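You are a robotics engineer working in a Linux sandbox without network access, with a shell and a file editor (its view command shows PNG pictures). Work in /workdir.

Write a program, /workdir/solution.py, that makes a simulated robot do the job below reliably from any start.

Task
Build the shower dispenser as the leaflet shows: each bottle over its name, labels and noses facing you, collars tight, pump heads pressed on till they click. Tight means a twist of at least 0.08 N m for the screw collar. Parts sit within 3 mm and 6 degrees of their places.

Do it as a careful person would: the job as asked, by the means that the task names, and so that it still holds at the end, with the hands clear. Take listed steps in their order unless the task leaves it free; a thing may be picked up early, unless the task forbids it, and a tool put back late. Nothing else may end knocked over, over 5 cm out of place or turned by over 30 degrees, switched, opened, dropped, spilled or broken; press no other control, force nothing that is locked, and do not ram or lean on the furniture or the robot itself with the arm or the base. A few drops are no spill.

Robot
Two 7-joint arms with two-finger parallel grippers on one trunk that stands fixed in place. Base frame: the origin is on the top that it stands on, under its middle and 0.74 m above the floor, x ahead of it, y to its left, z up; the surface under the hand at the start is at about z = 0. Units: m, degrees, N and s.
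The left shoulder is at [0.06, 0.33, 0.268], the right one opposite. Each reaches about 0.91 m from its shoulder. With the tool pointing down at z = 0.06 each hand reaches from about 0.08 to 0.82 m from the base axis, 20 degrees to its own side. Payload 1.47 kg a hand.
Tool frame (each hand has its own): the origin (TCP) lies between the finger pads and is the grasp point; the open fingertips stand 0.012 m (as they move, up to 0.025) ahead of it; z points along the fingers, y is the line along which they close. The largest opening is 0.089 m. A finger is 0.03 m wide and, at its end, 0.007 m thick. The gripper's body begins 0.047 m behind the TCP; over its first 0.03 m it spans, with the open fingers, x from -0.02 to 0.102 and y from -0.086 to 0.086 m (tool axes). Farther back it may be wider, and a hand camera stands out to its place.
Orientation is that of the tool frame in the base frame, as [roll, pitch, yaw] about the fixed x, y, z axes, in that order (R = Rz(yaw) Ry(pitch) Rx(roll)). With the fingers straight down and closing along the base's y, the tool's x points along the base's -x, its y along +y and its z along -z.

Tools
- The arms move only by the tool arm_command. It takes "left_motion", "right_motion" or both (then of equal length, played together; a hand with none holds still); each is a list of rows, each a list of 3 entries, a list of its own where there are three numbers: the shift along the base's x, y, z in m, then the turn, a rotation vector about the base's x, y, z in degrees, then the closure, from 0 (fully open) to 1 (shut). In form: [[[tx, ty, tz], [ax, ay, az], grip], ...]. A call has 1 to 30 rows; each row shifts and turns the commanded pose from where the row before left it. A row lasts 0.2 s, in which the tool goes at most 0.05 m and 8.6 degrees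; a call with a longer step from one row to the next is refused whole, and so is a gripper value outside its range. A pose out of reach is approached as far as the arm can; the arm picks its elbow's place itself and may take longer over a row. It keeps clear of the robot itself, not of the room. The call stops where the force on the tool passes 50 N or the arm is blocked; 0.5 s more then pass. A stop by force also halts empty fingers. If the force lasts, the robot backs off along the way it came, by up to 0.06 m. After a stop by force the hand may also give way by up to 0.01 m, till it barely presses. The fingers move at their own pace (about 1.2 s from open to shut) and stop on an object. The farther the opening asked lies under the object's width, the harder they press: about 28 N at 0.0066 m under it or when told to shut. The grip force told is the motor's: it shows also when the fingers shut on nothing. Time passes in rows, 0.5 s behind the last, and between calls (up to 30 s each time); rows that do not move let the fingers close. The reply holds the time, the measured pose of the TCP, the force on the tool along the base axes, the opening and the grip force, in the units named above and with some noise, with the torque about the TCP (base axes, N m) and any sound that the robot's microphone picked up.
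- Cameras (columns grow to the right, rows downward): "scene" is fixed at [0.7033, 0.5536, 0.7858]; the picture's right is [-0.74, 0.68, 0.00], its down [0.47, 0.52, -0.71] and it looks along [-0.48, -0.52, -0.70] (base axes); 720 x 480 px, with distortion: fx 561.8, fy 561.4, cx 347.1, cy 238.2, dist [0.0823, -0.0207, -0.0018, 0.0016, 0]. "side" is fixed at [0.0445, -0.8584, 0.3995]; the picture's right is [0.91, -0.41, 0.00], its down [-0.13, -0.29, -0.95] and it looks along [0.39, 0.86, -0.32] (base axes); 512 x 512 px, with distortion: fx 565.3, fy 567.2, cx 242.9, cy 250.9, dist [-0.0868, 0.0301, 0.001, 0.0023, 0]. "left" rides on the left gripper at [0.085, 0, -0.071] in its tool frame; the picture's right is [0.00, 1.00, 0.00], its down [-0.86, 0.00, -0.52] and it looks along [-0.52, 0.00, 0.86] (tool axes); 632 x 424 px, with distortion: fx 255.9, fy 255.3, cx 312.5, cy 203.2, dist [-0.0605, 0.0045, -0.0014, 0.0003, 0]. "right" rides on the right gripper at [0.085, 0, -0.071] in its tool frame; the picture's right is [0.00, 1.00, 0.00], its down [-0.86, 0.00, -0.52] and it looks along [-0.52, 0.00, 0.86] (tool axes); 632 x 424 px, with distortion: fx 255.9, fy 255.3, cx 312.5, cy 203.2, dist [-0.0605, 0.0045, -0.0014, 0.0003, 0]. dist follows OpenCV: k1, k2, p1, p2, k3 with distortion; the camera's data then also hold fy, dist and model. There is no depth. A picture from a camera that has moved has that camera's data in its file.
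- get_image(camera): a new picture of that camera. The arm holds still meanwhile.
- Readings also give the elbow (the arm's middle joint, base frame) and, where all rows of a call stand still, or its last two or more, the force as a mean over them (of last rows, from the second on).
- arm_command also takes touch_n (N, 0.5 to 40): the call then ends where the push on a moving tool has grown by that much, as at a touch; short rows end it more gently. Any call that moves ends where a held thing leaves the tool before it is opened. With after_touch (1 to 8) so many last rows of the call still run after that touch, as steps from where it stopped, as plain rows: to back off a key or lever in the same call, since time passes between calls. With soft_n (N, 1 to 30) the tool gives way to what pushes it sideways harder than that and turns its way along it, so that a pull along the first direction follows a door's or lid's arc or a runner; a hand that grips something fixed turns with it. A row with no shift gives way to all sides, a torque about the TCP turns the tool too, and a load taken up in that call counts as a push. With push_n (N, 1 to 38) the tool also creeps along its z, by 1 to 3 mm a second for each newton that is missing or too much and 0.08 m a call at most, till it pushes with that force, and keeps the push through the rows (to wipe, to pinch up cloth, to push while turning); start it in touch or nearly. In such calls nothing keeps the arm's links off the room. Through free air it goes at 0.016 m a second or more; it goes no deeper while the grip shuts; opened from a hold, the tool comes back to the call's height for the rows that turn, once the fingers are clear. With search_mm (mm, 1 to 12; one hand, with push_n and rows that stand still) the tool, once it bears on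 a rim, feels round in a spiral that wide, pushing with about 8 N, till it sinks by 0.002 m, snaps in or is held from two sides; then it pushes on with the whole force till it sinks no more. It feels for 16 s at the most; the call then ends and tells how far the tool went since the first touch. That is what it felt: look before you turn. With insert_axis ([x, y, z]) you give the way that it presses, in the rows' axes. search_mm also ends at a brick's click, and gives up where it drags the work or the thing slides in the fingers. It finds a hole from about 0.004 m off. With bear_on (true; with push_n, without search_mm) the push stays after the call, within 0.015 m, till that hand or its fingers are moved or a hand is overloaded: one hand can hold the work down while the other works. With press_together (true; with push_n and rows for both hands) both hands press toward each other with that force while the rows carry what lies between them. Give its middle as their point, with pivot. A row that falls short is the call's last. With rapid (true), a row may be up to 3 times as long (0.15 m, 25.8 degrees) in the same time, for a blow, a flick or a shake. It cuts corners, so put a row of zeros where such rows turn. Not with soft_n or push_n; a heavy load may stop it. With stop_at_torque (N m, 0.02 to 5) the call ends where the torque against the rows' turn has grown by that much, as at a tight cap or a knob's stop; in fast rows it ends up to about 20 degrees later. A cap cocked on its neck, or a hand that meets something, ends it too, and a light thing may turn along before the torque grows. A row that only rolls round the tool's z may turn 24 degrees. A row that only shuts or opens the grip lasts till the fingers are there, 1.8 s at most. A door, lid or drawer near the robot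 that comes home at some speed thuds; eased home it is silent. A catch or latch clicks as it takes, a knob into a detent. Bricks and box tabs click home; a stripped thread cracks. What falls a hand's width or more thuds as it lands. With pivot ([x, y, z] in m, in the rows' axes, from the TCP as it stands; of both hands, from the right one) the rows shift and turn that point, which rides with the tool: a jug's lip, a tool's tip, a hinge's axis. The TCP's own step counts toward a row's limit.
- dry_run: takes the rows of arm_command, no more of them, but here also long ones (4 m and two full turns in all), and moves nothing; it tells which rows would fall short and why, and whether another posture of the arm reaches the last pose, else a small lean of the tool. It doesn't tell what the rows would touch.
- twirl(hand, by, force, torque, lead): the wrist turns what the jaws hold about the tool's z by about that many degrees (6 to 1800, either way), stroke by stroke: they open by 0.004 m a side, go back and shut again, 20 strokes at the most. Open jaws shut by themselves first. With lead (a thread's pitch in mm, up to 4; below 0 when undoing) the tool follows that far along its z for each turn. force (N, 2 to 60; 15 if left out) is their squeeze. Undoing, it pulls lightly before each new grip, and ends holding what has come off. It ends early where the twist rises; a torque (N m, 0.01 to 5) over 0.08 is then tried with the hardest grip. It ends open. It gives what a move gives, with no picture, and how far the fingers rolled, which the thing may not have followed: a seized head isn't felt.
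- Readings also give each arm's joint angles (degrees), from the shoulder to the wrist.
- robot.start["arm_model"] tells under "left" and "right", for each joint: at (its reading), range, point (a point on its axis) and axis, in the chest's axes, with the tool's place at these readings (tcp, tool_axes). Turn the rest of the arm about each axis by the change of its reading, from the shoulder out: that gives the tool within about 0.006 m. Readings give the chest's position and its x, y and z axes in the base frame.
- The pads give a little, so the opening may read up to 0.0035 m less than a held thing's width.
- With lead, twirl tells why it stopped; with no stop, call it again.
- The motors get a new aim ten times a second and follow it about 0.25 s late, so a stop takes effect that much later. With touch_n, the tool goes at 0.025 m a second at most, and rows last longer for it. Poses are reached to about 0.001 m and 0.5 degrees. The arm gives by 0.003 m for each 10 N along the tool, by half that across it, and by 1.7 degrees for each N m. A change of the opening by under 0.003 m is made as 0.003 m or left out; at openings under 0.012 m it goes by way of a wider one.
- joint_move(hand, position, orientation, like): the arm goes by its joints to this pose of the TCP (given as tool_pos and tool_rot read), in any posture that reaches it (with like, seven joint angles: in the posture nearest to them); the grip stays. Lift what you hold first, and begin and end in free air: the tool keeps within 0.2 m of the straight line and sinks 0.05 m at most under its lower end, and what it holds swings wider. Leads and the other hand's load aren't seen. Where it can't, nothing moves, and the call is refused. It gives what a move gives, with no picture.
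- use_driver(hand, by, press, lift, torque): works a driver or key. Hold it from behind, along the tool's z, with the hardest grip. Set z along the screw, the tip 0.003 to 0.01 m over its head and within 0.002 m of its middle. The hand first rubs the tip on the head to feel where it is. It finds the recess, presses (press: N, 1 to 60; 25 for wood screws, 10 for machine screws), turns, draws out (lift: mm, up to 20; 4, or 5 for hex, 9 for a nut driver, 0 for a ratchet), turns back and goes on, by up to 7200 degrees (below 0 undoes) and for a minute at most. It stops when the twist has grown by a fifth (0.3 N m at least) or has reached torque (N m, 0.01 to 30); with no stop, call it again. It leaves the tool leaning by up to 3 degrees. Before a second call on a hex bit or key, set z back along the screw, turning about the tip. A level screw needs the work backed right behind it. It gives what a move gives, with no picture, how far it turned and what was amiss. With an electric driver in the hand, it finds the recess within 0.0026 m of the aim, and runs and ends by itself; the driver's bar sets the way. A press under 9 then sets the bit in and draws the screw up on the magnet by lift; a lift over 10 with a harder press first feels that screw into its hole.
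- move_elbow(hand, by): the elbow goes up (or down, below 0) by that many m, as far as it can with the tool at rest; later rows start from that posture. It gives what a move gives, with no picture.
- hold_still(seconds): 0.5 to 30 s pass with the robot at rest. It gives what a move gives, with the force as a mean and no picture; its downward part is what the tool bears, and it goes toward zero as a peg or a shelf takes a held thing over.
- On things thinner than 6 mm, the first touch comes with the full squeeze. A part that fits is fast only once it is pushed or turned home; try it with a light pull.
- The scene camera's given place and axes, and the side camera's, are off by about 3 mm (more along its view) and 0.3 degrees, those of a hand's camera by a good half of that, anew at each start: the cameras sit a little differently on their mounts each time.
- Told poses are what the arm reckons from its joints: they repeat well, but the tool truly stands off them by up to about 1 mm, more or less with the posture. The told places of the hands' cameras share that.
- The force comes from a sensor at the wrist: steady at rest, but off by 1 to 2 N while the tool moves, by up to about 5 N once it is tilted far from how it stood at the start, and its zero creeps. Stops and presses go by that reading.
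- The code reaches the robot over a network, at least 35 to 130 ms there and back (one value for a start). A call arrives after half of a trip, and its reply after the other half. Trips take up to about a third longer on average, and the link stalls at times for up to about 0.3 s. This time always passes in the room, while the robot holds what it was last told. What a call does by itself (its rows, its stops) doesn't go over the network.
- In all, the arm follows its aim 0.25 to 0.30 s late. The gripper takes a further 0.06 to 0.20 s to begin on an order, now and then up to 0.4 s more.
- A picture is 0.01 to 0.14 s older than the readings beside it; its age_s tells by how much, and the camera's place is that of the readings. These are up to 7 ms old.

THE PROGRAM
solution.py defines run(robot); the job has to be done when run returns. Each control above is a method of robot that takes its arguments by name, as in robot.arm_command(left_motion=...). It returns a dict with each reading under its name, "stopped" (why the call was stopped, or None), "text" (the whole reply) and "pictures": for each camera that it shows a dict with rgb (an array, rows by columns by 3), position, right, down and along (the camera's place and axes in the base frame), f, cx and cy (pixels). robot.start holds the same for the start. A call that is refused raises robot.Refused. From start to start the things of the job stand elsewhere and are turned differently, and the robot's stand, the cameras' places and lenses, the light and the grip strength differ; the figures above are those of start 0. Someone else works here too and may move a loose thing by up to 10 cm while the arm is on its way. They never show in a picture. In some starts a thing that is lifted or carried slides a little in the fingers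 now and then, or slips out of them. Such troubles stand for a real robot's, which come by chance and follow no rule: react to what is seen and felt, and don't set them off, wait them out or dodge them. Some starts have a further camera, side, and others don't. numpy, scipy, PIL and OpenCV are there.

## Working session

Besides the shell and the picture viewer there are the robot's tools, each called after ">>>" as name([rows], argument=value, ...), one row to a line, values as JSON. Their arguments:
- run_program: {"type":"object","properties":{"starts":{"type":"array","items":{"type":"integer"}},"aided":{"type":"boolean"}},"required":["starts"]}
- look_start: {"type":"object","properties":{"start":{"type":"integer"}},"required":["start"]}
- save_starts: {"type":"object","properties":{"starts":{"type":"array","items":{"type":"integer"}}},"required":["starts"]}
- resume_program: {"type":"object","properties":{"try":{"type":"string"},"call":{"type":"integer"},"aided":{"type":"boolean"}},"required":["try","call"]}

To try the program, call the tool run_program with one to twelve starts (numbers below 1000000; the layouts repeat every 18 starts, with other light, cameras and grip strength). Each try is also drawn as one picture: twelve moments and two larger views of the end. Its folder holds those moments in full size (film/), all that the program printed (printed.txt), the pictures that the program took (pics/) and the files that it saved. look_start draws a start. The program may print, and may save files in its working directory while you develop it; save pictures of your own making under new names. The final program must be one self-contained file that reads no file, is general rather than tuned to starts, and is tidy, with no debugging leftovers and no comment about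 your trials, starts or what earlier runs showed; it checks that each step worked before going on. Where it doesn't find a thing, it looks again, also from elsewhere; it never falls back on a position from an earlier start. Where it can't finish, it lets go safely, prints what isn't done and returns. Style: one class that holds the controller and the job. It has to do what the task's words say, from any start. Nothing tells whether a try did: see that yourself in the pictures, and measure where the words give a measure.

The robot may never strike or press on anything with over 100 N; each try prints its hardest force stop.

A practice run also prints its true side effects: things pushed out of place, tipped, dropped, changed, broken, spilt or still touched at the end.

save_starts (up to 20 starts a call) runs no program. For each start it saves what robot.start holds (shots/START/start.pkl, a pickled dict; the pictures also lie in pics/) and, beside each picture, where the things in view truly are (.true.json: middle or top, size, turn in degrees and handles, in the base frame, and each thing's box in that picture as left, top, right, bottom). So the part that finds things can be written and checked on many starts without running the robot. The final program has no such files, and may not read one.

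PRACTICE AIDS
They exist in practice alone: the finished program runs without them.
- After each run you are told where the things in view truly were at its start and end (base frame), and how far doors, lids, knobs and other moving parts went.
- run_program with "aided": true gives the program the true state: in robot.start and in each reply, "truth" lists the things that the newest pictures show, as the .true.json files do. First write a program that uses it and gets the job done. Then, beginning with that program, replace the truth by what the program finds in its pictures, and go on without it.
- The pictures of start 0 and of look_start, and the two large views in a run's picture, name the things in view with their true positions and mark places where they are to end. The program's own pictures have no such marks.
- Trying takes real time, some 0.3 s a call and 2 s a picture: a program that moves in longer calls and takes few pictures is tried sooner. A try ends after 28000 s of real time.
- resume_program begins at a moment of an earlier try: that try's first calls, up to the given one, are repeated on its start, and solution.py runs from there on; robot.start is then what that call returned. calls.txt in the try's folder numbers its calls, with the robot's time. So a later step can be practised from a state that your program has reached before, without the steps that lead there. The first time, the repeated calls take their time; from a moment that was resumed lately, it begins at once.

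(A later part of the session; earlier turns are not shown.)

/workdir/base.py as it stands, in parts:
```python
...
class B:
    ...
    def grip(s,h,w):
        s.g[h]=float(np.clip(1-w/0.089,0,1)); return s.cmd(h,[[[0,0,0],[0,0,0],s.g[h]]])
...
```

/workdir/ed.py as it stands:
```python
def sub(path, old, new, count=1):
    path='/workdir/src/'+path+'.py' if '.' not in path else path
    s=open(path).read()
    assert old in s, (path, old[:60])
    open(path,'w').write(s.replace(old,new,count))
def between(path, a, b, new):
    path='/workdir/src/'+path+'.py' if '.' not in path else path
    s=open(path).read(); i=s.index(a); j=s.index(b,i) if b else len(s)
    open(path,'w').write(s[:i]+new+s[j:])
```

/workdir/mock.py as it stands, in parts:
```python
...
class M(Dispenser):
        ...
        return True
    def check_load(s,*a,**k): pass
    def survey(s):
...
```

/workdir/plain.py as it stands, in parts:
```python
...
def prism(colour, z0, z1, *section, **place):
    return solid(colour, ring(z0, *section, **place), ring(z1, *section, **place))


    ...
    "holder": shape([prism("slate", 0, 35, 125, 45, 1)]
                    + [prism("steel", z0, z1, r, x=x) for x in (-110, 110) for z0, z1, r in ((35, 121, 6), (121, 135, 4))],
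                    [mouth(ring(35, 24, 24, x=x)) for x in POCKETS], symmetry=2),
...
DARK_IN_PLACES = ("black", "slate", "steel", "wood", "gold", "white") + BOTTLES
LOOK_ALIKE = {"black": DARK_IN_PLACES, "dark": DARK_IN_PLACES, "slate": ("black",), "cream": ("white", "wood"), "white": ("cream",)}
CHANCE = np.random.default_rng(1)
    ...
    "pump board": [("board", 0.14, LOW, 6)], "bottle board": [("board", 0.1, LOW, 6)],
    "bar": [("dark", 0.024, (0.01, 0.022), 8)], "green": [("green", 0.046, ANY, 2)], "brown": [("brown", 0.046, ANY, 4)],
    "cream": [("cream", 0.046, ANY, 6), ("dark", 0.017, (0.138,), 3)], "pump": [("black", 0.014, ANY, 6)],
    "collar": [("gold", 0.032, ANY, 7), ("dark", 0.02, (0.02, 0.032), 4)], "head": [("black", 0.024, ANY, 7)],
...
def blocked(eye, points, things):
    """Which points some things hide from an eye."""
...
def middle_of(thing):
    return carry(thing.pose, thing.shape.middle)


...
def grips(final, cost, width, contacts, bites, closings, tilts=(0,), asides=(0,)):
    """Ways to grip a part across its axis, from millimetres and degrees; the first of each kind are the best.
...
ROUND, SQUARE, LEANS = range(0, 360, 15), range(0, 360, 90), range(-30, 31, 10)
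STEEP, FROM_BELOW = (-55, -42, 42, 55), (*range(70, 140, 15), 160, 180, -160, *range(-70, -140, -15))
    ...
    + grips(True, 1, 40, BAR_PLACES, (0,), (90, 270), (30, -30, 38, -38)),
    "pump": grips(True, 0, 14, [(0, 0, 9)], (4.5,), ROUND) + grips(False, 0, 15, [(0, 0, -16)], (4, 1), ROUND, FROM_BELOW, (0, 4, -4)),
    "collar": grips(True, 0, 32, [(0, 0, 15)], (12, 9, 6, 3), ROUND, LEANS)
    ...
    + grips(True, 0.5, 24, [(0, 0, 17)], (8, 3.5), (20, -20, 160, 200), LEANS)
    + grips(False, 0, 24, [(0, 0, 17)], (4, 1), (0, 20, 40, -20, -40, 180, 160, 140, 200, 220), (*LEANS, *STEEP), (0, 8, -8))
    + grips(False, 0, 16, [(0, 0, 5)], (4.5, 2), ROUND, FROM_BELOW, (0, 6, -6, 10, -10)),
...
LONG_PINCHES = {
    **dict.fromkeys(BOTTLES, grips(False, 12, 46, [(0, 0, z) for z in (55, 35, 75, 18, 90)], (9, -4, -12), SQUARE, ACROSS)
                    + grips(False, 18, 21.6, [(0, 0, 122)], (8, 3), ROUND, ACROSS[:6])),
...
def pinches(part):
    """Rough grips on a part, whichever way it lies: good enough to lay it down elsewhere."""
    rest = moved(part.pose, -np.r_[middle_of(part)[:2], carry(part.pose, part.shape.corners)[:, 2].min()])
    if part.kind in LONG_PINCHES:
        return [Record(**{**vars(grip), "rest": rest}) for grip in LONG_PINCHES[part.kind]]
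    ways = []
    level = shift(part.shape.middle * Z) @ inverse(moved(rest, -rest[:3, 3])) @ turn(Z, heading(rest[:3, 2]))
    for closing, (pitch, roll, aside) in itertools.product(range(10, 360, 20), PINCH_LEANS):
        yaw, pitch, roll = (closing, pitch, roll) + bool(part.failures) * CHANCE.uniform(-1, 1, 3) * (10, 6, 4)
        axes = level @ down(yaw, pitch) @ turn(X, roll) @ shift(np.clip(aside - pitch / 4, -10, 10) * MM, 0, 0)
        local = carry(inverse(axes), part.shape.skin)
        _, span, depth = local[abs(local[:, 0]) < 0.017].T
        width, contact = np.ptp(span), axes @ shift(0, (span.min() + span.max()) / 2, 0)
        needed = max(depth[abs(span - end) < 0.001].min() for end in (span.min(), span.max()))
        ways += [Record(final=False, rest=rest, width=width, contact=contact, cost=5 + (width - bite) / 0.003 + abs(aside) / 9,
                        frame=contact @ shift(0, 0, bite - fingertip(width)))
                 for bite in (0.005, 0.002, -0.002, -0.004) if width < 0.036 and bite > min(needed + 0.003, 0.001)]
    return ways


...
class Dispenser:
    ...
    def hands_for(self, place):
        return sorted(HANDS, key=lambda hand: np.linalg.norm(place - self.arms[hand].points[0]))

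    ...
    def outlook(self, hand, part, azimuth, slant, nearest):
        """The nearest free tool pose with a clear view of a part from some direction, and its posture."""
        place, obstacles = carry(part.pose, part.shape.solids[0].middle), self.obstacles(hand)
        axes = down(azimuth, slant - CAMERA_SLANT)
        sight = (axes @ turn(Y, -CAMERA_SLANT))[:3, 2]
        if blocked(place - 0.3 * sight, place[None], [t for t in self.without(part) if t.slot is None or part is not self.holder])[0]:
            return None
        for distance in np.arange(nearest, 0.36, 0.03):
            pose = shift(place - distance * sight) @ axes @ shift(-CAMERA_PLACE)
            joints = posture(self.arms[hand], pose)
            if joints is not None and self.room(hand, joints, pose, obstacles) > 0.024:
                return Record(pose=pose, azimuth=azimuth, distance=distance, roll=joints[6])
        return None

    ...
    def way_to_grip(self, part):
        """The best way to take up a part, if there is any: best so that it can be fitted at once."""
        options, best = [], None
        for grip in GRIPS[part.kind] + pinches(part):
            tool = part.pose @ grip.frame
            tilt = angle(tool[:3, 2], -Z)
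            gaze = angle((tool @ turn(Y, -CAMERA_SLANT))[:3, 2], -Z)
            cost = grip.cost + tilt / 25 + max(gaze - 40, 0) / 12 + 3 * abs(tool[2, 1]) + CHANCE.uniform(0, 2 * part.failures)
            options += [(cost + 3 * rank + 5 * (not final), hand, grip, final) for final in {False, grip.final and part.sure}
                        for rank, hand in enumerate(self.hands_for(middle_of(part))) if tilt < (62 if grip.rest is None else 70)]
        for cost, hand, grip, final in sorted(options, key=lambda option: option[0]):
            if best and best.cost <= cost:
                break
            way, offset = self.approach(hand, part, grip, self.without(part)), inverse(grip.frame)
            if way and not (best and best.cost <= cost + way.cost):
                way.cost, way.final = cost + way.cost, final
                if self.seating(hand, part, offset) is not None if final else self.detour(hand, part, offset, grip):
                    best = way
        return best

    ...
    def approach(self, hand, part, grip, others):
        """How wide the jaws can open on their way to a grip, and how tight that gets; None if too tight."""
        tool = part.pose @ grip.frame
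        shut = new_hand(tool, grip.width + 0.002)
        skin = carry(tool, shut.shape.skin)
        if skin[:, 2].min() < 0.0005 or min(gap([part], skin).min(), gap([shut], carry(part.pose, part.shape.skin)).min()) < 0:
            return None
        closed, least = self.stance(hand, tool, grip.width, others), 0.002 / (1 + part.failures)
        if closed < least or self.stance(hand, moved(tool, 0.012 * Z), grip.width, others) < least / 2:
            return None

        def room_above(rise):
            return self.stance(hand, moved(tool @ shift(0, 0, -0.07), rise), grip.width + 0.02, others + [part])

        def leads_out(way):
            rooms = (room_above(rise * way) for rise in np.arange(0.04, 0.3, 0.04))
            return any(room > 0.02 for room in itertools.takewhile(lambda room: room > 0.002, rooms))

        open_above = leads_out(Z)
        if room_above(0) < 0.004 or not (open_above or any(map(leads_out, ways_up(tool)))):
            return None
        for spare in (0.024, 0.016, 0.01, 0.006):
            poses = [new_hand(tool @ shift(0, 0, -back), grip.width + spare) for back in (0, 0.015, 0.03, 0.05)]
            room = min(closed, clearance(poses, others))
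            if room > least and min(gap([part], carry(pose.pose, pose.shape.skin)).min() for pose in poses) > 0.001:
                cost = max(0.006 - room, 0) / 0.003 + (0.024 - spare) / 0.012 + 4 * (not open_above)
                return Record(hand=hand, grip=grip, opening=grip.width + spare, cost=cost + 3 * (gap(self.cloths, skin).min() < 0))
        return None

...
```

```bash
cd /workdir && cat src/e_motion.py
```

```text
FACING = -90
PARKED = {"left": shift(0.19, 0.56, 0.36) @ down(240), "right": shift(0.19, -0.56, 0.36) @ down(-240)}
WAITING = {"left": shift(0.32, 0.4, 0.37) @ down(190), "right": shift(0.32, -0.4, 0.37) @ down(-190)}
HUBS = {"left": shift(0.35, 0.15, 0.4) @ down(130), "right": shift(0.35, -0.15, 0.4) @ down(-130)}
SURVEYS = (((0.36, -0.05, 90), (0.36, 0.18, 90), (0.45, 0.3, 180), (0.36, 0.17, 270), (0.36, 0.45, 270)),
           ((0.3, 0.02, 30), (0.48, 0.1, 130), (0.3, 0.12, 180), (0.5, 0.38, 220), (0.28, 0.42, 280)))
CAMERA_PLACE, CAMERA_SLANT, TABLE_TINT = np.array([0.085, 0, -0.071]), 31, np.array([1.13, 1.03, 0.84])
COUNTS = {"leaflet": 1, "holder": 1, "pump board": 1, "bottle board": 1, "pump": 3, "bar": 1,
          "green": 1, "brown": 1, "cream": 1, "collar": 3, "head": 3}
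LEAST_QUALITY = {**dict.fromkeys(COUNTS, 0.21), **dict.fromkeys(("green", "brown", "collar", "head"), 0.27),
                 "cream": 0.15}
SEATS = {**dict.fromkeys(BOTTLES, 0.014), "bar": 0.121, "pump": 0.149, "collar": 0.1405, "head": 0.18}
ENTRIES = {**dict.fromkeys(BOTTLES, (0.036,)), "bar": (0.042,), "pump": (0.135, 0.042), "collar": (0.054,),
           "head": (0.016,)}
MEETING_PLACES = ((0.33, 0, 0.3), (0.4, 0, 0.33), (0.3, 0, 0.38))
RAKING = ((0, 0), (0, 0.008), (0.5, 0), (1, 0), (1, 0.008), (1.5, 0.05), (1.5, 0.2))
PITCH, COLLAR_TIGHT, HEAD_HOME = 0.003, 0.1315, 0.172
STEPS = [BOTTLES] * 3 + [("bar",)] + [("pump",)] * 3 + [("collar",)] * 3 + [("head",)] * 3


class Dispenser:
    """The controller and the job. A step that goes wrong raises RuntimeError and is tried anew."""

    def __init__(self, robot):
        self.robot, self.now = robot, robot.start
        self.arms = {hand: arm_model(robot.start, hand) for hand in HANDS}
        self.closure = dict.fromkeys(HANDS, 0.0)
        self.loads = {}
        self.trims = {hand: np.eye(4) for hand in HANDS}
        self.tints = {hand: [] for hand in HANDS}
        self.mast = new_thing("mast", shift(0.04, 0, 0))
        self.things = [new_thing("column", shift(*arm.points[0, :2], 0)) for arm in self.arms.values()] + [self.mast]
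        self.parked = {hand: self.body(hand, PARKED[hand]) + [new_thing("berth", shift(*arm.points[0, :2], 0))]
                       for hand, arm in self.arms.items()}
        self.holder, self.calibrated, self.surveys, self.clicks = None, False, 0, 0
        self.decoys, self.barred, self.sides, self.cloths = [], [], [], []

    # Moving

    def tool(self, hand):
        frame = shift(self.now[f"{hand}_tool_pos"])
        frame[:3, :3] = Rotation.from_euler("xyz", self.now[f"{hand}_tool_rot"], degrees=True).as_matrix()
        return frame

    def joints(self, hand):
        return np.array(self.now[f"{hand}_joint angles"], float)

    def opening(self, hand):
        return self.now[f"{hand}_opening"]

    def push(self, hand):
        return self.now[f"{hand}_force"][2]

    def without(self, *things):
        return [other for other in self.things if all(other is not thing for thing in things)]

    def call(self, control, hand, arguments):
        """Runs a control of the robot and keeps track of what the hands hold."""
        self.now = getattr(self.robot, control)(**arguments)
        self.clicks += any(sound in self.now["text"].partition("heard:")[2] for sound in ("snap", "click"))
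        for holder, load in list(self.loads.items()):
            load.thing.pose = self.tool(holder) @ load.offset
            if self.opening(holder) < 0.002 or (holder == hand and "left the tool" in (self.now["stopped"] or "")):
                del self.loads[holder]
                self.things = self.without(load.thing)
                raise RuntimeError(f"the {load.thing.kind} slipped out of the {holder} hand")

    def rows(self, hand, steps, **options):
        motion = [[list(map(float, offset)), list(map(float, spin)), self.closure[hand]] for offset, spin in steps]
        self.call("arm_command", hand, {f"{hand}_motion": motion, **options})

    def stay(self, hand, count, **options):
        self.rows(hand, [(np.zeros(3), np.zeros(3))] * count, **options)

    def jaws(self, hand, opening):
        self.closure[hand] = float(np.clip(1 - opening / 0.089, 0, 1))
        self.stay(hand, 1)

    def glide(self, hand, goal, step=0.02, **options):
        """Moves straight to a pose; with touch_n, tells whether a touch ended the move."""
        offset, spin = change(self.tool(hand), goal)
        count = int(np.ceil(max(np.linalg.norm(offset) / step, np.linalg.norm(spin) / 5, 1)))
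        return self.follow(hand, [(offset / count, spin / count)] * count, **options)

    def follow(self, hand, steps, **options):
        for first in range(0, len(steps), 30):
            self.rows(hand, steps[first:first + 30], **options)
            if self.now["stopped"] and "touch_n" in options:
                return True
            if self.now["stopped"]:
                raise RuntimeError(f"the {hand} arm was stopped: {self.now['stopped']}")
        return False

    def lower(self, hand, goal, force=5):
        """Feels its way to a pose; tells whether something holds the tool up."""
        left = np.inf
        while True:
            touched = self.glide(hand, goal, 0.002, touch_n=force)
            before, left = left, np.linalg.norm(change(self.tool(hand), goal)[0])
            if left < (0.006 if touched else 0.0015) or before - left < 0.0015:
                return touched

    def bear_down(self, hand, goal, most):
        """Presses straight down to a pose, a force or a click, though the arm gives; then eases off. Tells of a click."""
        start, rest, clicks, sent, still = self.tool(hand), self.push(hand), self.clicks, np.zeros(3), np.zeros(3)
        for _ in range(30):
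            step = 0.7 * change(self.tool(hand), goal)[0] * (1, 1, 0) - 0.002 * Z
            self.rows(hand, [(step, still), (still, still), (still, still)])
            sent += step
            if self.clicks > clicks or self.now["stopped"] or self.push(hand) - rest > most or self.tool(hand)[2, 3] < goal[2, 3]:
                break
        if not self.now["stopped"]:
            self.follow(hand, [((change(start, self.tool(hand))[0] - sent) / 5, still)] * 5)
        return self.clicks > clicks

    def body(self, hand, tool=None):
        """An arm as it stands, or at a tool pose: hand, forearm and upper arm."""
        _, points, axes = forward(self.arms[hand], self.joints(hand) if tool is None else posture(self.arms[hand], tool))
        return [new_hand(self.tool(hand) if tool is None else tool, self.opening(hand)), forearm(points, axes),
                new_thing("limb", along(points[1], points[3] - points[1]))]

    def obstacles(self, hand, *ignored):
        load = [self.loads[hand].thing] if hand in self.loads else []
        return self.without(*load, *ignored) + self.body(partner(hand))

    def room(self, hand, joints, tool=None, obstacles=None):
        """Clearance of an arm and its load in a posture."""
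        frame, points, axes = forward(self.arms[hand], joints)
        frame = frame if tool is None else tool
        obstacles = self.obstacles(hand) if obstacles is None else obstacles
        movers = [new_hand(frame, self.opening(hand))]
        if hand in self.loads:
            movers.append(new_thing(self.loads[hand].thing.kind, frame @ self.loads[hand].offset))
        unseen = frame[2, 3] - 0.28 if not self.surveys else 1
        return min(unseen, clearance(movers, obstacles), self.forearm_room(hand, joints, obstacles))

    def forearm_room(self, hand, joints, obstacles):
        """Clearance of a forearm; the robot lets it pass close by its mast, but no closer."""
        limb = [forearm(*forward(self.arms[hand], joints)[1:])]
        if clearance(limb, [self.mast]) < 0.005:
            return -1.0
        return clearance(limb, [thing for thing in obstacles if thing.kind not in ("column", "mast")])

    def stance(self, hand, tool, opening, obstacles):
        """Clearance of an empty hand at a pose; below zero where the arm can't get there."""
        joints, obstacles = posture(self.arms[hand], tool), obstacles + self.parked[partner(hand)]
        if joints is None or self.forearm_room(hand, joints, obstacles) < 0.005 or any(
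                other == hand and alike(pose, tool, 0.03, 12) for other, pose in self.barred):
            return -1.0
        return clearance([new_hand(tool, opening)], obstacles)

    def shafts(self, hand, frame, start, obstacles):
        """Poses and postures in free air that lie above a pose: straight above it, else slantwise."""
        least = min(self.room(hand, start, frame, obstacles), 0.004) - 0.003
        for way in ways_up(frame):
            joints = start
            for rise in np.arange(0, 0.3, 0.02):
                above = moved(frame, rise * way)
                joints = posture(self.arms[hand], above, joints)
                room = -1 if joints is None else self.room(hand, joints, above, obstacles)
                if room < least:
                    break
                if room > 0.018 and round(rise / 0.02) % 2 == 0:
                    yield rise * np.linalg.norm(way) ** 3, above, joints
            else:
                return

    def reach(self, hand, goal):
        """Takes the tool to a pose, by a roundabout way if there is no direct one; tells whether it got there."""
        vias = None, HUBS[hand], (WAITING if hand in self.loads else PARKED)[hand]
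        return posture(self.arms[hand], goal) is not None and any(
            (via is None or self.route(hand, via)) and self.route(hand, goal) for via in vias)

    def travel(self, hand, goal):
        if self.reach(hand, goal):
            return
        self.rise(hand)
        self.glide(hand, moved(self.tool(hand), max(0.38 - self.tool(hand)[0, 3], 0) * (X + 0.4 * Z)))
        if not self.reach(hand, goal):
            self.barred.append((hand, goal))
            raise RuntimeError(f"the {hand} arm finds no free way")

    def route(self, hand, goal):
        """Takes the tool to a pose through free air, no higher than it has to; tells whether it got there."""
        joints, obstacles = posture(self.arms[hand], goal), self.obstacles(hand)
        starts = list(self.shafts(hand, self.tool(hand), self.joints(hand), obstacles))
        least = 0.012 if starts else min(self.room(hand, self.joints(hand)) - 0.006, 0.012)
        starts = starts or [(0, self.tool(hand), self.joints(hand))]
        ends = [] if joints is None else list(self.shafts(hand, goal, joints, obstacles))
        for start, end in sorted(itertools.product(starts, ends), key=lambda pair: pair[0][0] + pair[1][0]):
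            shares = np.linspace(0, 1, int(np.abs(end[2] - start[2]).max() / 5) + 3)[1:-1]
            if all(self.room(hand, start[2] + share * (end[2] - start[2]), None, obstacles) > min(
                    least + 0.1 * min(share, 1 - share), 0.028) for share in sorted(shares, key=lambda s: abs(s - 0.5))):
                if start[0]:
                    self.glide(hand, start[1])
                if self.swing(hand, *end[1:]):
                    if end[0]:
                        self.glide(hand, goal)
                    return alike(self.tool(hand), goal, 0.006, 4)
                break
        return False

    def sweep(self, hand, joints):
        """Takes the tool gently to where a posture has it, so that a load which slips isn't flung.

        The elbow strays meanwhile; if far, it is brought most of the way back with the tool at rest.
        """
        def steps(count):
            poses = [forward(self.arms[hand], each)[0] for each in np.linspace(self.joints(hand), joints, count + 1)]
            return [change(*pair) for pair in itertools.pairwise(poses)]

        pace = np.max(np.linalg.norm(steps(10), axis=2) / (0.028, 7.5))
        self.follow(hand, steps(int(10 * pace) + 1))
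        for near in np.linspace(self.joints(hand), joints, int(abs(joints - self.joints(hand)).max() / 30) + 2)[1:-1]:
            near = posture(self.arms[hand], self.tool(hand), near)
            if near is not None:
                self.take_posture(hand, self.tool(hand), near)

    def swing(self, hand, goal, joints):
        """Moves by the joints, a wide swing in stages; tells whether the robot would."""
        gently = hand in self.loads and min(self.joints(hand)[5], joints[5]) > 15
        count = int(abs(joints - self.joints(hand))[0] / (40 if gently else 80)) + 1
        for stage, between in enumerate(np.linspace(self.joints(hand), joints, count + 1)[1:], 1):
            if gently:
                self.sweep(hand, between)
            if not self.take_posture(hand, goal if stage == count else forward(self.arms[hand], between)[0], between):
                return False
        return True

    def take_posture(self, hand, goal, joints):
        axes = goal[:3, :3]
        angles = [heading([axes[2, 2], axes[2, 1]]), heading([np.hypot(*axes[:2, 0]), -axes[2, 0]]), heading(axes[:, 0])]
        if np.hypot(*axes[:2, 0]) < 1e-4:
            angles[0], angles[2] = heading([axes[1, 1], -axes[1, 2]]), 0.0
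        try:
            self.call("joint_move", hand, dict(hand=hand, position=goal[:3, 3].tolist(),
                                               orientation=list(map(float, angles)), like=joints.tolist()))
        except self.robot.Refused:
            return False
        if self.now["stopped"]:
            raise RuntimeError(f"the {hand} arm was stopped: {self.now['stopped']}")
        return True

    def way_up(self, hand):
        return next(self.shafts(hand, self.tool(hand), self.joints(hand), self.obstacles(hand)), None)

    def rise(self, hand):
        """Takes the tool into free air and then straight up, over all that stands on the table."""
        way = self.way_up(hand)
        if way and way[0]:
            self.glide(hand, way[1], 0.01)
        lack = 0.33 - self.tool(hand)[2, 3]
        if lack > 0.005:
            self.glide(hand, moved(self.tool(hand), lack * Z), 0.015)

    def park(self, hand):
        """Takes a hand out of the way; with a load it stays well over the table."""
        place = (WAITING if hand in self.loads else PARKED)[hand]
        if not alike(self.tool(hand), place, 0.02, 180):
            self.travel(hand, place)

    def hands_for(self, place):
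        return sorted(HANDS, key=lambda hand: np.linalg.norm(place - self.arms[hand].points[0]))
```

```bash
cd /workdir && cat src/c_search.py
```

```text
def new_thing(kind, pose):
    return Record(kind=kind, shape=SHAPES[kind], pose=pose, quality=0.0, seen=0.0, slot=None, done=False,
                  clicked=False, sure=kind not in BOTTLES, failures=0)


def new_hand(pose, opening):
    return Record(kind="hand", shape=hand_shape(int(np.clip(round(opening / MM), 0, 89))), pose=pose)


def table_tint(view):
    """The colour of the bare table top in a view, or None where too little of it shows."""
    spots = np.stack(np.meshgrid(np.arange(0.12, 0.5, 0.01), np.arange(-0.5, 0.5, 0.01), 0), -1).reshape(-1, 3)
    pixels = project(view, spots)
    shades = sample(view.image, pixels[None])[0][in_picture(view, pixels)] + 1
    red, blue = shades[:, 0] / shades[:, 1], shades[:, 2] / shades[:, 1]
    shades = shades[(red > 0.98) & (red < 1.32) & (blue > 0.6) & (blue < 0.93) & (abs(shades[:, 1] - 170) < 20)]
    return np.median(shades / shades.mean(1, keepdims=True), axis=0) if len(shades) > 100 else None


def table_side(views, side):
    """How far the table top reaches to one side: where the views agree that its brightness ends."""
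    reaches = np.arange(0.42, 0.78, 0.005)
    spots = np.stack(np.meshgrid(np.arange(0, 0.4, 0.01), side * reaches, 0), -1)[:, :, 0]
    falls, counts = np.zeros(len(reaches) - 2), 50
    for view in views:
        pixels = project(view, spots)
        light = np.log(sample(view.image, pixels).mean(2) + 20)
        seen = in_picture(view, pixels) & (carry(view.inward, spots)[..., 2] > 0.1)
        both = seen[:-2] & seen[2:]
        falls += (np.clip(light[:-2] - light[2:], -0.2, 0.2) * both).sum(1)
        counts += both.sum(1)
    return side * reaches[1 + np.argmax(falls / counts)]


def cloths(views):
    """The gaudy cloths that lie about on the table, as low blocks."""
    spots = np.stack(np.meshgrid(np.arange(*TABLE[0], 0.01), np.arange(*TABLE[1], 0.01), 0.02), -1)[:, :, 0]
    votes = np.zeros(spots.shape[:2])
    for view in views:
        pixels = project(view, spots)
        seen = in_picture(view, pixels) & (carry(view.inward, spots)[..., 2] > 0.1)
        votes += np.where(sample(view.maps["gaudy"], pixels) > 128, 1.5, -1) * seen
    labels, count = ndimage.label(ndimage.binary_opening(ndimage.uniform_filter(votes, 3) > 0.1, iterations=3))
    patches = [spots[ndimage.binary_dilation(labels == label + 1)] for label in range(count)]
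    return [Record(kind="cloth", pose=np.eye(4), shape=shape([solid("gaudy", patch - 0.02 * Z, patch + 0.04 * Z)]))
            for patch in patches if len(patch) > 90]


def hide(view, things):
    """Notes in a view how far off the known things are, and which colour they show."""
    rows, columns = view.image.shape[:2]
    pixels = np.stack(np.meshgrid(np.arange(1.5, columns, 4), np.arange(1.5, rows, 4)), -1)
    lens = np.vstack([np.c_[np.diag(view.focal), view.centre], Z])
    flat = cv2.undistortPoints(pixels.reshape(-1, 1, 2), lens, view.dist).reshape(-1, 2)
    rays = np.c_[flat, np.ones(len(flat))]
    depth, colour = np.full(len(rays), np.inf), np.full(len(rays), "", "U8")
    for thing in things + view.arms:
        frame = inverse(view.inward @ thing.pose)
        for piece in thing.shape.solids:
            hit = pierce(piece, frame[:3, 3], rays @ frame[:3, :3].T)
            colour[hit < depth] = "print" if thing.kind == "leaflet" else piece.colour
            depth = np.minimum(depth, hit)
    view.depth, view.shown = depth.reshape(pixels.shape[:2]), colour.reshape(pixels.shape[:2])
    view.limits = {}


def likeness(view, colour, points):
    """How likely the picture shows a colour at each point, and whether it can tell there at all."""
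    if colour not in view.limits:
        alike = np.isin(view.shown, (colour, "print") + LOOK_ALIKE.get(colour, ()))
        view.limits[colour] = ndimage.minimum_filter(np.where(alike, 0, view.depth + 0.012), 2)
    pixels = project(view, points)
    seen = in_picture(view, pixels)
    column, row = (np.where(seen, pixels[..., axis] + 0.5, 0).astype(int) for axis in (0, 1))
    depth = points @ view.inward[2, :3] + view.inward[2, 3]
    seen &= (depth > 0.02) & (depth < view.limits[colour][row // 4, column // 4])
    return view.maps[colour][row, column] / 255, seen


def hints(views, gaudy, colour, width, heights, count):
    """The places where the views agree best on a patch of some colour and width; gaudy things count for little."""
    cell = 0.006
    grid = np.stack(np.meshgrid(*(np.arange(*span, cell) for span in TABLE), heights, indexing="ij"), -1)
    votes, voters = np.zeros(grid.shape[:3]), np.full(grid.shape[:3], 0.7)
    for view in views:
        value, seen = likeness(view, colour, grid)
        votes += np.where(seen, np.sqrt(value), 0)
        voters += seen
    agreed = (votes / voters) ** 2
    blur = np.array([width, width, 0]) / cell
    patch = ndimage.gaussian_filter(agreed, blur / 4) - ndimage.gaussian_filter(agreed, blur * 0.8)
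    patch[gap(gaudy, grid[:, :, 0].reshape(-1, 3) * (1, 1, 0), 0.04).reshape(grid.shape[:2]) < 0.02] *= 0.15
    patch[(grid[..., 0] > 0.67) | (abs(grid[..., 1]) > 0.57)] = -1
    places = []
    for _ in range(count):
        place = grid[np.unravel_index(np.argmax(patch), patch.shape)]
        places.append(place)
        patch[np.linalg.norm((grid - place) * (1, 1, 0.5), axis=-1) < 0.015 + 0.4 * width] = -1
    return places


def probes(form, margin):
    """For each colour of a shape: points just inside it and just outside it, and their normals."""
    total = sum(np.sqrt(piece.area) for piece in form.solids)
    groups = []
    for piece in (p for p in form.solids if p.colour in COLOURS):
        skin = strew(piece, int(90 * np.sqrt(piece.area) / total))
        normals = unit(np.exp((skin @ piece.planes[:, :3].T + piece.planes[:, 3]) / margin) @ piece.planes[:, :3])
        bare = gap([Record(shape=form, pose=np.eye(4))], skin + margin * normals) > 0.3 * margin
        groups.append((piece.colour, (skin - 0.001 * normals)[bare], (skin + margin * normals)[bare], normals[bare]))
    for hole in form.mouths:
        spots = (hole.corners[::6] + 2 * hole.middle) / 3
        groups.append(("dark", spots, spots, np.tile(hole.facing, (len(spots), 1))))
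    return {colour: [np.vstack([g[i] for g in groups if g[0] == colour]) for i in (1, 2, 3)]
            for colour in {g[0] for g in groups}}


def rate(groups, turns, origins, views):
    """For many poses, how well a thing covers its colours in the views and no more than that."""
    sums = np.zeros((4, len(turns)))
    for colour, group in groups.items():
        inner, outer, normals = ((turns @ points.T).transpose(0, 2, 1) for points in group)
        inner, outer = inner + origins[:, None], outer + origins[:, None]
        for view in views:
            facing = (normals * unit(view.camera[:3, 3] - inner)).sum(-1)
            for row, points, counts in ((0, inner, facing > -0.2), (2, outer, abs(facing) < 0.4)):
                value, seen = likeness(view, colour, points)
                sums[row] += (value * (seen & counts)).sum(1)
                sums[row + 1] += (counts * np.where(seen, 1, 0.25)).sum(1)
    return sums[0] / (sums[1] + 1) - 0.7 * sums[2] / (sums[3] + 1)


def resting_turns(kind, chance, count):
    """Random ways for a thing to stand or lie, and a few ways to lean."""
    hull = ConvexHull(SHAPES[kind].corners)
    faces = hull.points[hull.simplices]
    area = np.linalg.norm(np.cross(faces[:, 1] - faces[:, 0], faces[:, 2] - faces[:, 0]), axis=1)
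    below = hull.equations[chance.choice(len(area), count, p=area / area.sum()), :3]
    below[-count // 4:] = unit(below[-count // 4:] + chance.normal(0, 0.5, (count // 4, 3)))
    below[:count if kind in FLAT + ("bar",) else count // 4] = -Z
    tip = unit(np.cross(below, -Z) + 1e-9 * X) * np.arccos(np.clip(-below[:, 2:], -1, 1))
    yaws = np.radians(chance.normal(-90, 15, count) if kind == "leaflet" else chance.uniform(0, 360, count))
    return (Rotation.from_rotvec(np.outer(yaws, Z)) * Rotation.from_rotvec(tip)).as_matrix()


def ground(place, things):
    """Height of what lies under a place."""
    drops = [place[2]]
    for thing in things:
        frame = inverse(thing.pose)
        drops += [pierce(piece, carry(frame, place), -frame[None, :3, 2])[0] for piece in thing.shape.solids
                  if piece.colour != "peg"]
    return place[2] - min(drops)


def swarm(kind, place, views, known):
    """The best rated poses of a thing that rests near a place."""
    form, chance, count = SHAPES[kind], CHANCE, 1000
    groups = probes(form, 0.003 + 0.06 * form.radius)
    floor = 0 if kind in FLAT else ground(place + 0.004 * Z, known)
    free = np.array([1, 1, kind not in FLAT])
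    turns = resting_turns(kind, chance, count)
    origins = place - turns @ form.solids[0].middle + chance.normal(0, 0.3 * form.radius, (count, 3))
    origins[:, 2] = floor - (turns[:, 2] @ form.corners.T).min(1)
    kept = (np.zeros((0, 3, 3)), np.zeros((0, 3)), np.zeros(0))
    for fineness in 0.8 ** np.arange(10):
        lowest = (turns[:, 2] @ form.corners.T).min(1) + origins[:, 2]
        origins[:, 2] += np.clip(lowest, max(floor - 0.035, 0), floor + 0.01) - lowest
        scores = rate(groups, turns, origins, views)
        turns, origins, scores = (np.concatenate(pair) for pair in zip(kept, (turns, origins, scores)))
        leaders = distinct(form, turns, origins, scores, int(6 + 24 * fineness ** 2))
        kept = (turns[leaders], origins[leaders], scores[leaders])
        parents = np.repeat(leaders, 200 // len(leaders))
        spins = chance.normal(0, 0.3 * fineness, (len(parents), 3)) * (Z if kind in FLAT else 1)
        middles = origins[parents] + turns[parents] @ form.solids[0].middle
        turns = Rotation.from_rotvec(spins).as_matrix() @ turns[parents]
        origins = middles - turns @ form.solids[0].middle
        origins += chance.normal(0, 0.13 * form.radius * fineness, origins.shape) * free
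    return [(score, shift(origin) @ turn(Rotation.from_matrix(axes).as_rotvec(degrees=True)))
            for axes, origin, score in zip(*kept)]


def distinct(form, turns, origins, scores, count):
    """Indices of the best poses that differ clearly from all better ones."""
    chosen, scores = [], scores.copy()
    while len(chosen) < count and np.isfinite(scores.max()):
        best = np.argmax(scores)
        chosen.append(best)
        relative = turns[best].T @ turns
        about = np.arctan2(relative[:, 1, 0], relative[:, 0, 0])
        scores[(relative[:, 2, 2] > 0.95) & (np.cos(about * form.symmetry) >= np.cos(0.35 * form.symmetry))
               & (np.linalg.norm(origins - origins[best], axis=1) < 0.4 * form.radius)] = -np.inf
    return np.array(chosen)


def stored_poses(kind, things):
    """Where the boards keep the pumps and the bar."""
    if kind == "pump":
        return [t.pose @ shift(x, 0.07, 0.13) for t in things if t.kind == "pump board" for x in (-0.055, 0, 0.055)]
    return [t.pose @ shift(0, y, 0.016) for t in things if (kind, t.kind) == ("bar", "bottle board") for y in (-0.045, 0.045)]


def views_of(place, views, count=6):
    """The nearest views that have a place in the picture."""
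    showing = [v for v in views if in_picture(v, project(v, place), 10) and carry(v.inward, place)[2] > 0.02]
    return sorted(showing, key=lambda v: np.linalg.norm(v.camera[:3, 3] - place))[:count]


def try_pose(kind, pose, views, known):
    """A thing fitted to the views from a guessed pose; its quality tells how well it fits."""
    thing = new_thing(kind, pose)
    prior = LEVEL if kind in FLAT else FREE
    if kind == "bar":
        prior = spread(20, 20, 10, 2, 4, 20)
    reaches = (22, 16, 12, 9, 6, 4) if kind in FLAT[1:] else (16, 12, 9, 6, 4, 3, 2) if kind in FLAT else (8, 6, 4, 3, 2, 2)
    thing.quality = fit([thing], views, known, [prior], reaches)[0]
    if kind not in FLAT + ("bar",):
        skin = carry(thing.pose, thing.shape.skin)
        hollow = [t for t in known if (t.kind == "holder" or t.slot is not None) and t.kind != kind and thing.pose[2, 2] > 0.98]
        hover = min(skin[:, 2].min(), max(gap(hollow, skin).min(), 0),
                    gap([t for t in known if all(t is not other for other in hollow)], skin).min())
        thing.quality *= np.interp(hover, (-0.01, -0.003, 0.003, 0.007), (0.3, 1, 1, 0.6))
    thing.quality *= is_new(thing, known)
    return thing


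def is_new(thing, known):
    """Whether a thing is another one than the known things of its kind."""
    twins = [other for other in known if other.kind == thing.kind]
    return gap(twins, carry(thing.pose, thing.shape.solids[0].middle[None]))[0] > 0.003


def best_near(kind, place, views, known, guesses=()):
    """The thing of a kind that fits the views best near a place."""
    poses = list(guesses)
    if kind in BOTTLES and place[2] > 0.12:
        leans = [np.eye(4)] * 2 + [turn(turn(Z, toward)[:3, 0], 13) for toward in range(0, 360, 60)]
        poses += [shift(place) @ lean @ turn(Z, yaw + 22 * (index % 2)) @ shift(0, 0, -0.135)
                  for index, lean in enumerate(leans) for yaw in (0, 45)]
    else:
        rated = swarm(kind, place, views, known)
        poses += [pose for score, pose in rated if score >= 0.6 * rated[0][0]]
    return max((try_pose(kind, pose, views, known) for pose in poses or [shift(place)]), key=lambda t: t.quality)


def polish(thing, views, known):
    """The best of a thing and its fits from shifted, turned and flipped poses."""
    if thing.shape.radius > 0.1:
        nudges = [shift(axis * size * thing.shape.radius) for size in (0.7, -0.7, 0.4, -0.4, 0.15, -0.15) for axis in (X, Y)]
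    else:
        nudges = [turn(X, 180), turn(Y, 180)] + [turn(axis, by) for axis in (X, Y, Z) for by in (20, -20, 50, -50)]
    for nudge in nudges:
        pivot = shift(thing.shape.middle * Z)
        other = try_pose(thing.kind, thing.pose @ pivot @ nudge @ inverse(pivot), views, known)
        thing = other if other.quality > thing.quality else thing
    return thing


def search(kind, views, known, gaudy, wanted=1):
    """Up to so many things of a kind that the views show apart from the known things."""
    for view in views:
        hide(view, known)
    found, taken = [], []
    for place in [place for sign in SIGNS[kind] for place in hints(views, gaudy, *sign)]:
        near = views_of(place, views)
        if len(near) > 1:
            found.append(best_near(kind, place, near, known))
    for thing in sorted(found, key=lambda t: -t.quality):
        if len(taken) < wanted and is_new(thing, taken):
            taken.append(polish(thing, views_of(middle_of(thing), views, 8), known + taken))
    return taken
```

```bash
cd /workdir && sed -n 39,40p mock.py && sed -i 's/^    def check_load(s,\*a,\*\*k): pass/&\n    def view_holder(s,h): return s.circle(s.holder,[h])/' mock.py && awk 'length>120 {print FILENAME":"FNR": "length}' src/*.py | tr '\n' ' '; cat > ta.py <<'EOF'
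import ast,re,collections
s=open('plain.py').read(); t=ast.parse(s)
words=collections.Counter(re.findall(r'[A-Za-z_]\w*',s))
top=set()
for n in ast.walk(t):
    if isinstance(n,ast.FunctionDef):
        if words[n.name]<2: print('unused def',n.name)
        st={x.id for x in ast.walk(n) if isinstance(x,ast.Name) and isinstance(x.ctx,ast.Store)}|{a.arg for a in n.args.args}
        ld={x.id for x in ast.walk(n) if isinstance(x,ast.Name) and isinstance(x.ctx,ast.Load)}
        u=st-ld-{'_'}
        if u: print('unused local',n.name,u)
for n in t.body:
    if isinstance(n,ast.FunctionDef): top.add(n.name)
    if isinstance(n,ast.Assign):
        for x in ast.walk(n):
            if isinstance(x,ast.Name) and isinstance(x.ctx,ast.Store) and x.id.isupper() and words[x.id]<2: print('unused const',x.id)
for n in ast.walk(t):
    if isinstance(n,ast.FunctionDef):
        st={x.id for x in ast.walk(n) if isinstance(x,ast.Name) and isinstance(x.ctx,ast.Store)}|{a.arg for a in n.args.args}
        if st&top: print('shadow',n.name,st&top)
print([n.name for n in ast.walk(t) if isinstance(n,ast.FunctionDef) and not ast.get_docstring(n) and n.end_lineno-n.lineno>3])
EOF
python ta.py; cat mk.sh
```

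```text
    def slide_holder(s,path):
        s.robot.width=.083; h,f,c=s.holder_grip(path); s.say+=f' H{h[0]}{c}/{len(path)}'; Dispenser.slide_holder(s,path); s.robot.width=0
src/b_shapes.py:34: 123 src/b_shapes.py:61: 132 src/b_shapes.py:67: 121 src/c_print.py:11: 126 src/c_print.py:16: 124 src/c_search.py:200: 126 src/c_search.py:215: 124 src/c_search.py:219: 128 src/c_search.py:249: 125 src/d_arm.py:82: 135 src/d_arm.py:88: 125 src/d_arm.py:95: 122 src/d_arm.py:117: 127 src/e_motion.py:104: 122 src/e_motion.py:110: 130 src/e_motion.py:118: 121 src/e_motion.py:193: 121 src/e_motion.py:232: 121 src/f_see.py:38: 134 src/f_see.py:89: 121 src/f_see.py:100: 123 src/f_see.py:207: 124 src/g_job.py:10: 126 src/g_job.py:11: 125 src/g_job.py:12: 129 src/g_job.py:27: 122 src/g_job.py:36: 127 src/g_job.py:57: 131 src/g_job.py:93: 133 src/g_job.py:124: 124 src/g_job.py:211: 123 src/g_job.py:213: 128 src/g_job.py:220: 121 src/g_job.py:349: 121 src/g_job.py:386: 124 src/g_job.py:475: 137 src/g_job.py:504: 128 src/g_job.py:523: 126 unused def __init__
unused local room {'axes', 'points'}
shadow ring {'along'}
shadow pierce {'along'}
shadow outline {'run'}
shadow likeness {'alike'}
shadow print_strength {'along'}
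shadow check_load {'along'}
shadow shut_in {'grips'}
['shape', 'arm_model', '__init__', 'follow', 'travel', 'take_posture', 'picture', 'adopt', 'close_on', 'drag_holder', 'run']
# sh mk.sh [final|extra.py] : builds solution.py (with dev logging unless 'final')
cd /workdir
cat src/a_geom.py src/b_colour.py src/b_shapes.py src/c_fit.py src/c_search.py src/c_print.py src/d_arm.py src/e_motion.py src/f_see.py src/g_job.py > plain.py
if [ "$1" = final ]; then cp plain.py solution.py; else cat plain.py dev.py $1 > solution.py; fi
python -c "import ast;ast.parse(open('/workdir/solution.py').read())" && wc -l plain.py
```

```bash
cd /workdir && cp plain.py /tmp/before.py && cat > ta.py <<'EOF'
from ed import *
# pure re-wraps
def wrap(f,a,b,ind):
    sub(f,a+' '+b,a+'\n'+' '*ind+b)
wrap('b_shapes','+ [prism("steel", z0, z1, r, x=x)','for x in (-110, 110) for z0',23)
wrap('b_shapes','"slate": ("black",),','"cream": ("white", "wood")',14)
sub('b_shapes','''    "bar": [("dark", 0.024, (0.01, 0.022), 8)], "green"''','''    "bar": [("dark", 0.024, (0.01, 0.022), 8)],
    "green"''')
wrap('c_search','for t in things if t.kind == "pump board"','for x in (-0.055',12)
wrap('c_search','if (kind, t.kind) == ("bar", "bottle board")','for y in',12)
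wrap('d_arm','(4.5,), ROUND)','+ grips(False, 0, 15',4)
wrap('d_arm','(0, 20, 40, -20, -40, 180, 160, 140, 200, 220),','(*LEANS, *STEEP)',12)
wrap('d_arm','for z in (55, 35, 75, 18, 90)],','(9, -4, -12)',35)
wrap('d_arm','width=width, contact=contact,','cost=5 + (width',24)
wrap('f_see','if blocked(place - 0.3 * sight, place[None],','[t for t in',19)
wrap('g_job','hand, grip, final)','for final in {False',24)
wrap('g_job','enumerate(self.hands_for(middle_of(part)))','if tilt <',24)
wrap('g_job','opening=grip.width + spare,','cost=cost + 3',30)
EOF
python ta.py; sh mk.sh; python - <<'EOF'
import ast
print(ast.dump(ast.parse(open('/tmp/before.py').read()))==ast.dump(ast.parse(open('/workdir/plain.py').read())))
EOF
awk 'length>120 {print FILENAME":"FNR":"$0}' src/*.py
```

```text
2066 plain.py
True
src/c_print.py:11:        clear = ndimage.minimum_filter(~blocked(eye, points.reshape(-1, 3), others + view.arms).reshape(points.shape[:2]), 15)
src/c_print.py:16:            readings.append((detail * clear.mean(), 100 * np.sqrt(np.mean(lines[clear] ** 2)) / (light[clear].mean() + 30)))
src/c_search.py:217:    reaches = (22, 16, 12, 9, 6, 4) if kind in FLAT[1:] else (16, 12, 9, 6, 4, 3, 2) if kind in FLAT else (8, 6, 4, 3, 2, 2)
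src/c_search.py:221:        hollow = [t for t in known if (t.kind == "holder" or t.slot is not None) and t.kind != kind and thing.pose[2, 2] > 0.98]
src/c_search.py:251:        nudges = [shift(axis * size * thing.shape.radius) for size in (0.7, -0.7, 0.4, -0.4, 0.15, -0.15) for axis in (X, Y)]
src/e_motion.py:104:        """Presses straight down to a pose, a force or a click, though the arm gives; then eases off. Tells of a click."""
src/e_motion.py:110:            if self.clicks > clicks or self.now["stopped"] or self.push(hand) - rest > most or self.tool(hand)[2, 3] < goal[2, 3]:
src/e_motion.py:118:        _, points, axes = forward(self.arms[hand], self.joints(hand) if tool is None else posture(self.arms[hand], tool))
src/e_motion.py:193:                    least + 0.1 * min(share, 1 - share), 0.028) for share in sorted(shares, key=lambda s: abs(s - 0.5))):
src/e_motion.py:232:        angles = [heading([axes[2, 2], axes[2, 1]]), heading([np.hypot(*axes[:2, 0]), -axes[2, 0]]), heading(axes[:, 0])]
src/f_see.py:90:        """Tells whether the views show a known thing at its place for sure; the empty holder's pockets are too alike."""
src/f_see.py:101:        loose = [t for t in self.without(*(load.thing for load in self.loads.values())) if t.kind in COUNTS and not t.done]
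src/f_see.py:208:        options = [self.outlook(hand, bottle, yaw + side, 52, 0.19) or self.outlook(hand, bottle, yaw + side + 25, 48, 0.19)
src/g_job.py:10:            cost = grip.cost + tilt / 25 + max(gaze - 40, 0) / 12 + 3 * abs(tool[2, 1]) + CHANCE.uniform(0, 2 * part.failures)
src/g_job.py:29:        if grip.rest is None and part.kind in ("pump", "collar", "head") and self.meeting(hand, part, offset, grip.width):
src/g_job.py:38:        if skin[:, 2].min() < 0.0005 or min(gap([part], skin).min(), gap([shut], carry(part.pose, part.shape.skin)).min()) < 0:
src/g_job.py:96:        if bumped or not (way.grip.width - 0.005 if way.final else way.grip.width / 2) < self.opening(hand) < way.grip.width + 0.003:
src/g_job.py:127:        next_grips = [grip for grip in GRIPS[part.kind] if grip.cost < 4 and part.kind in LONG_PINCHES and rest is not None]
src/g_job.py:214:        pulls = [pull for pull in pulls if all(gap(others, skin + share * pull).min() > -0.001 for share in (0.3, 0.6, 1))]
src/g_job.py:216:        for hook, pull, piece, hand in itertools.product((1, 0), pulls[:5], part.shape.solids, self.hands_for(middle_of(part))):
src/g_job.py:223:        """The most room that a shut hand can have while its tip goes from a spot along a pull, and its pose for that."""
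src/g_job.py:352:                if count < len(path) or not self.measure(holder, [self.picture(hand)], spread(8, 3, 0.05, 0.02, 0.02, 6),
src/g_job.py:389:            new_thing(kind, place @ shift(x, 0, SEATS[kind])) for x in POCKETS * MM for kind in ("green", "collar", "head")]
src/g_job.py:478:            if all(self.stance(hand, moved(goal, rise * Z), opening, self.things) > least for rise, least in ((0, 0.004), (0.08, 0.02))):
src/g_job.py:507:            self.call("twirl", hand, dict(hand=hand, by=float(by), force=15, torque=0.15, lead=float(np.sign(by) * PITCH / MM)))
src/g_job.py:526:            goal = max((head.pose @ shift(0, 0, 0.01 + fingertip(0.024)) @ down(yaw) for yaw in (90, 270)), key=lambda pose: (
```

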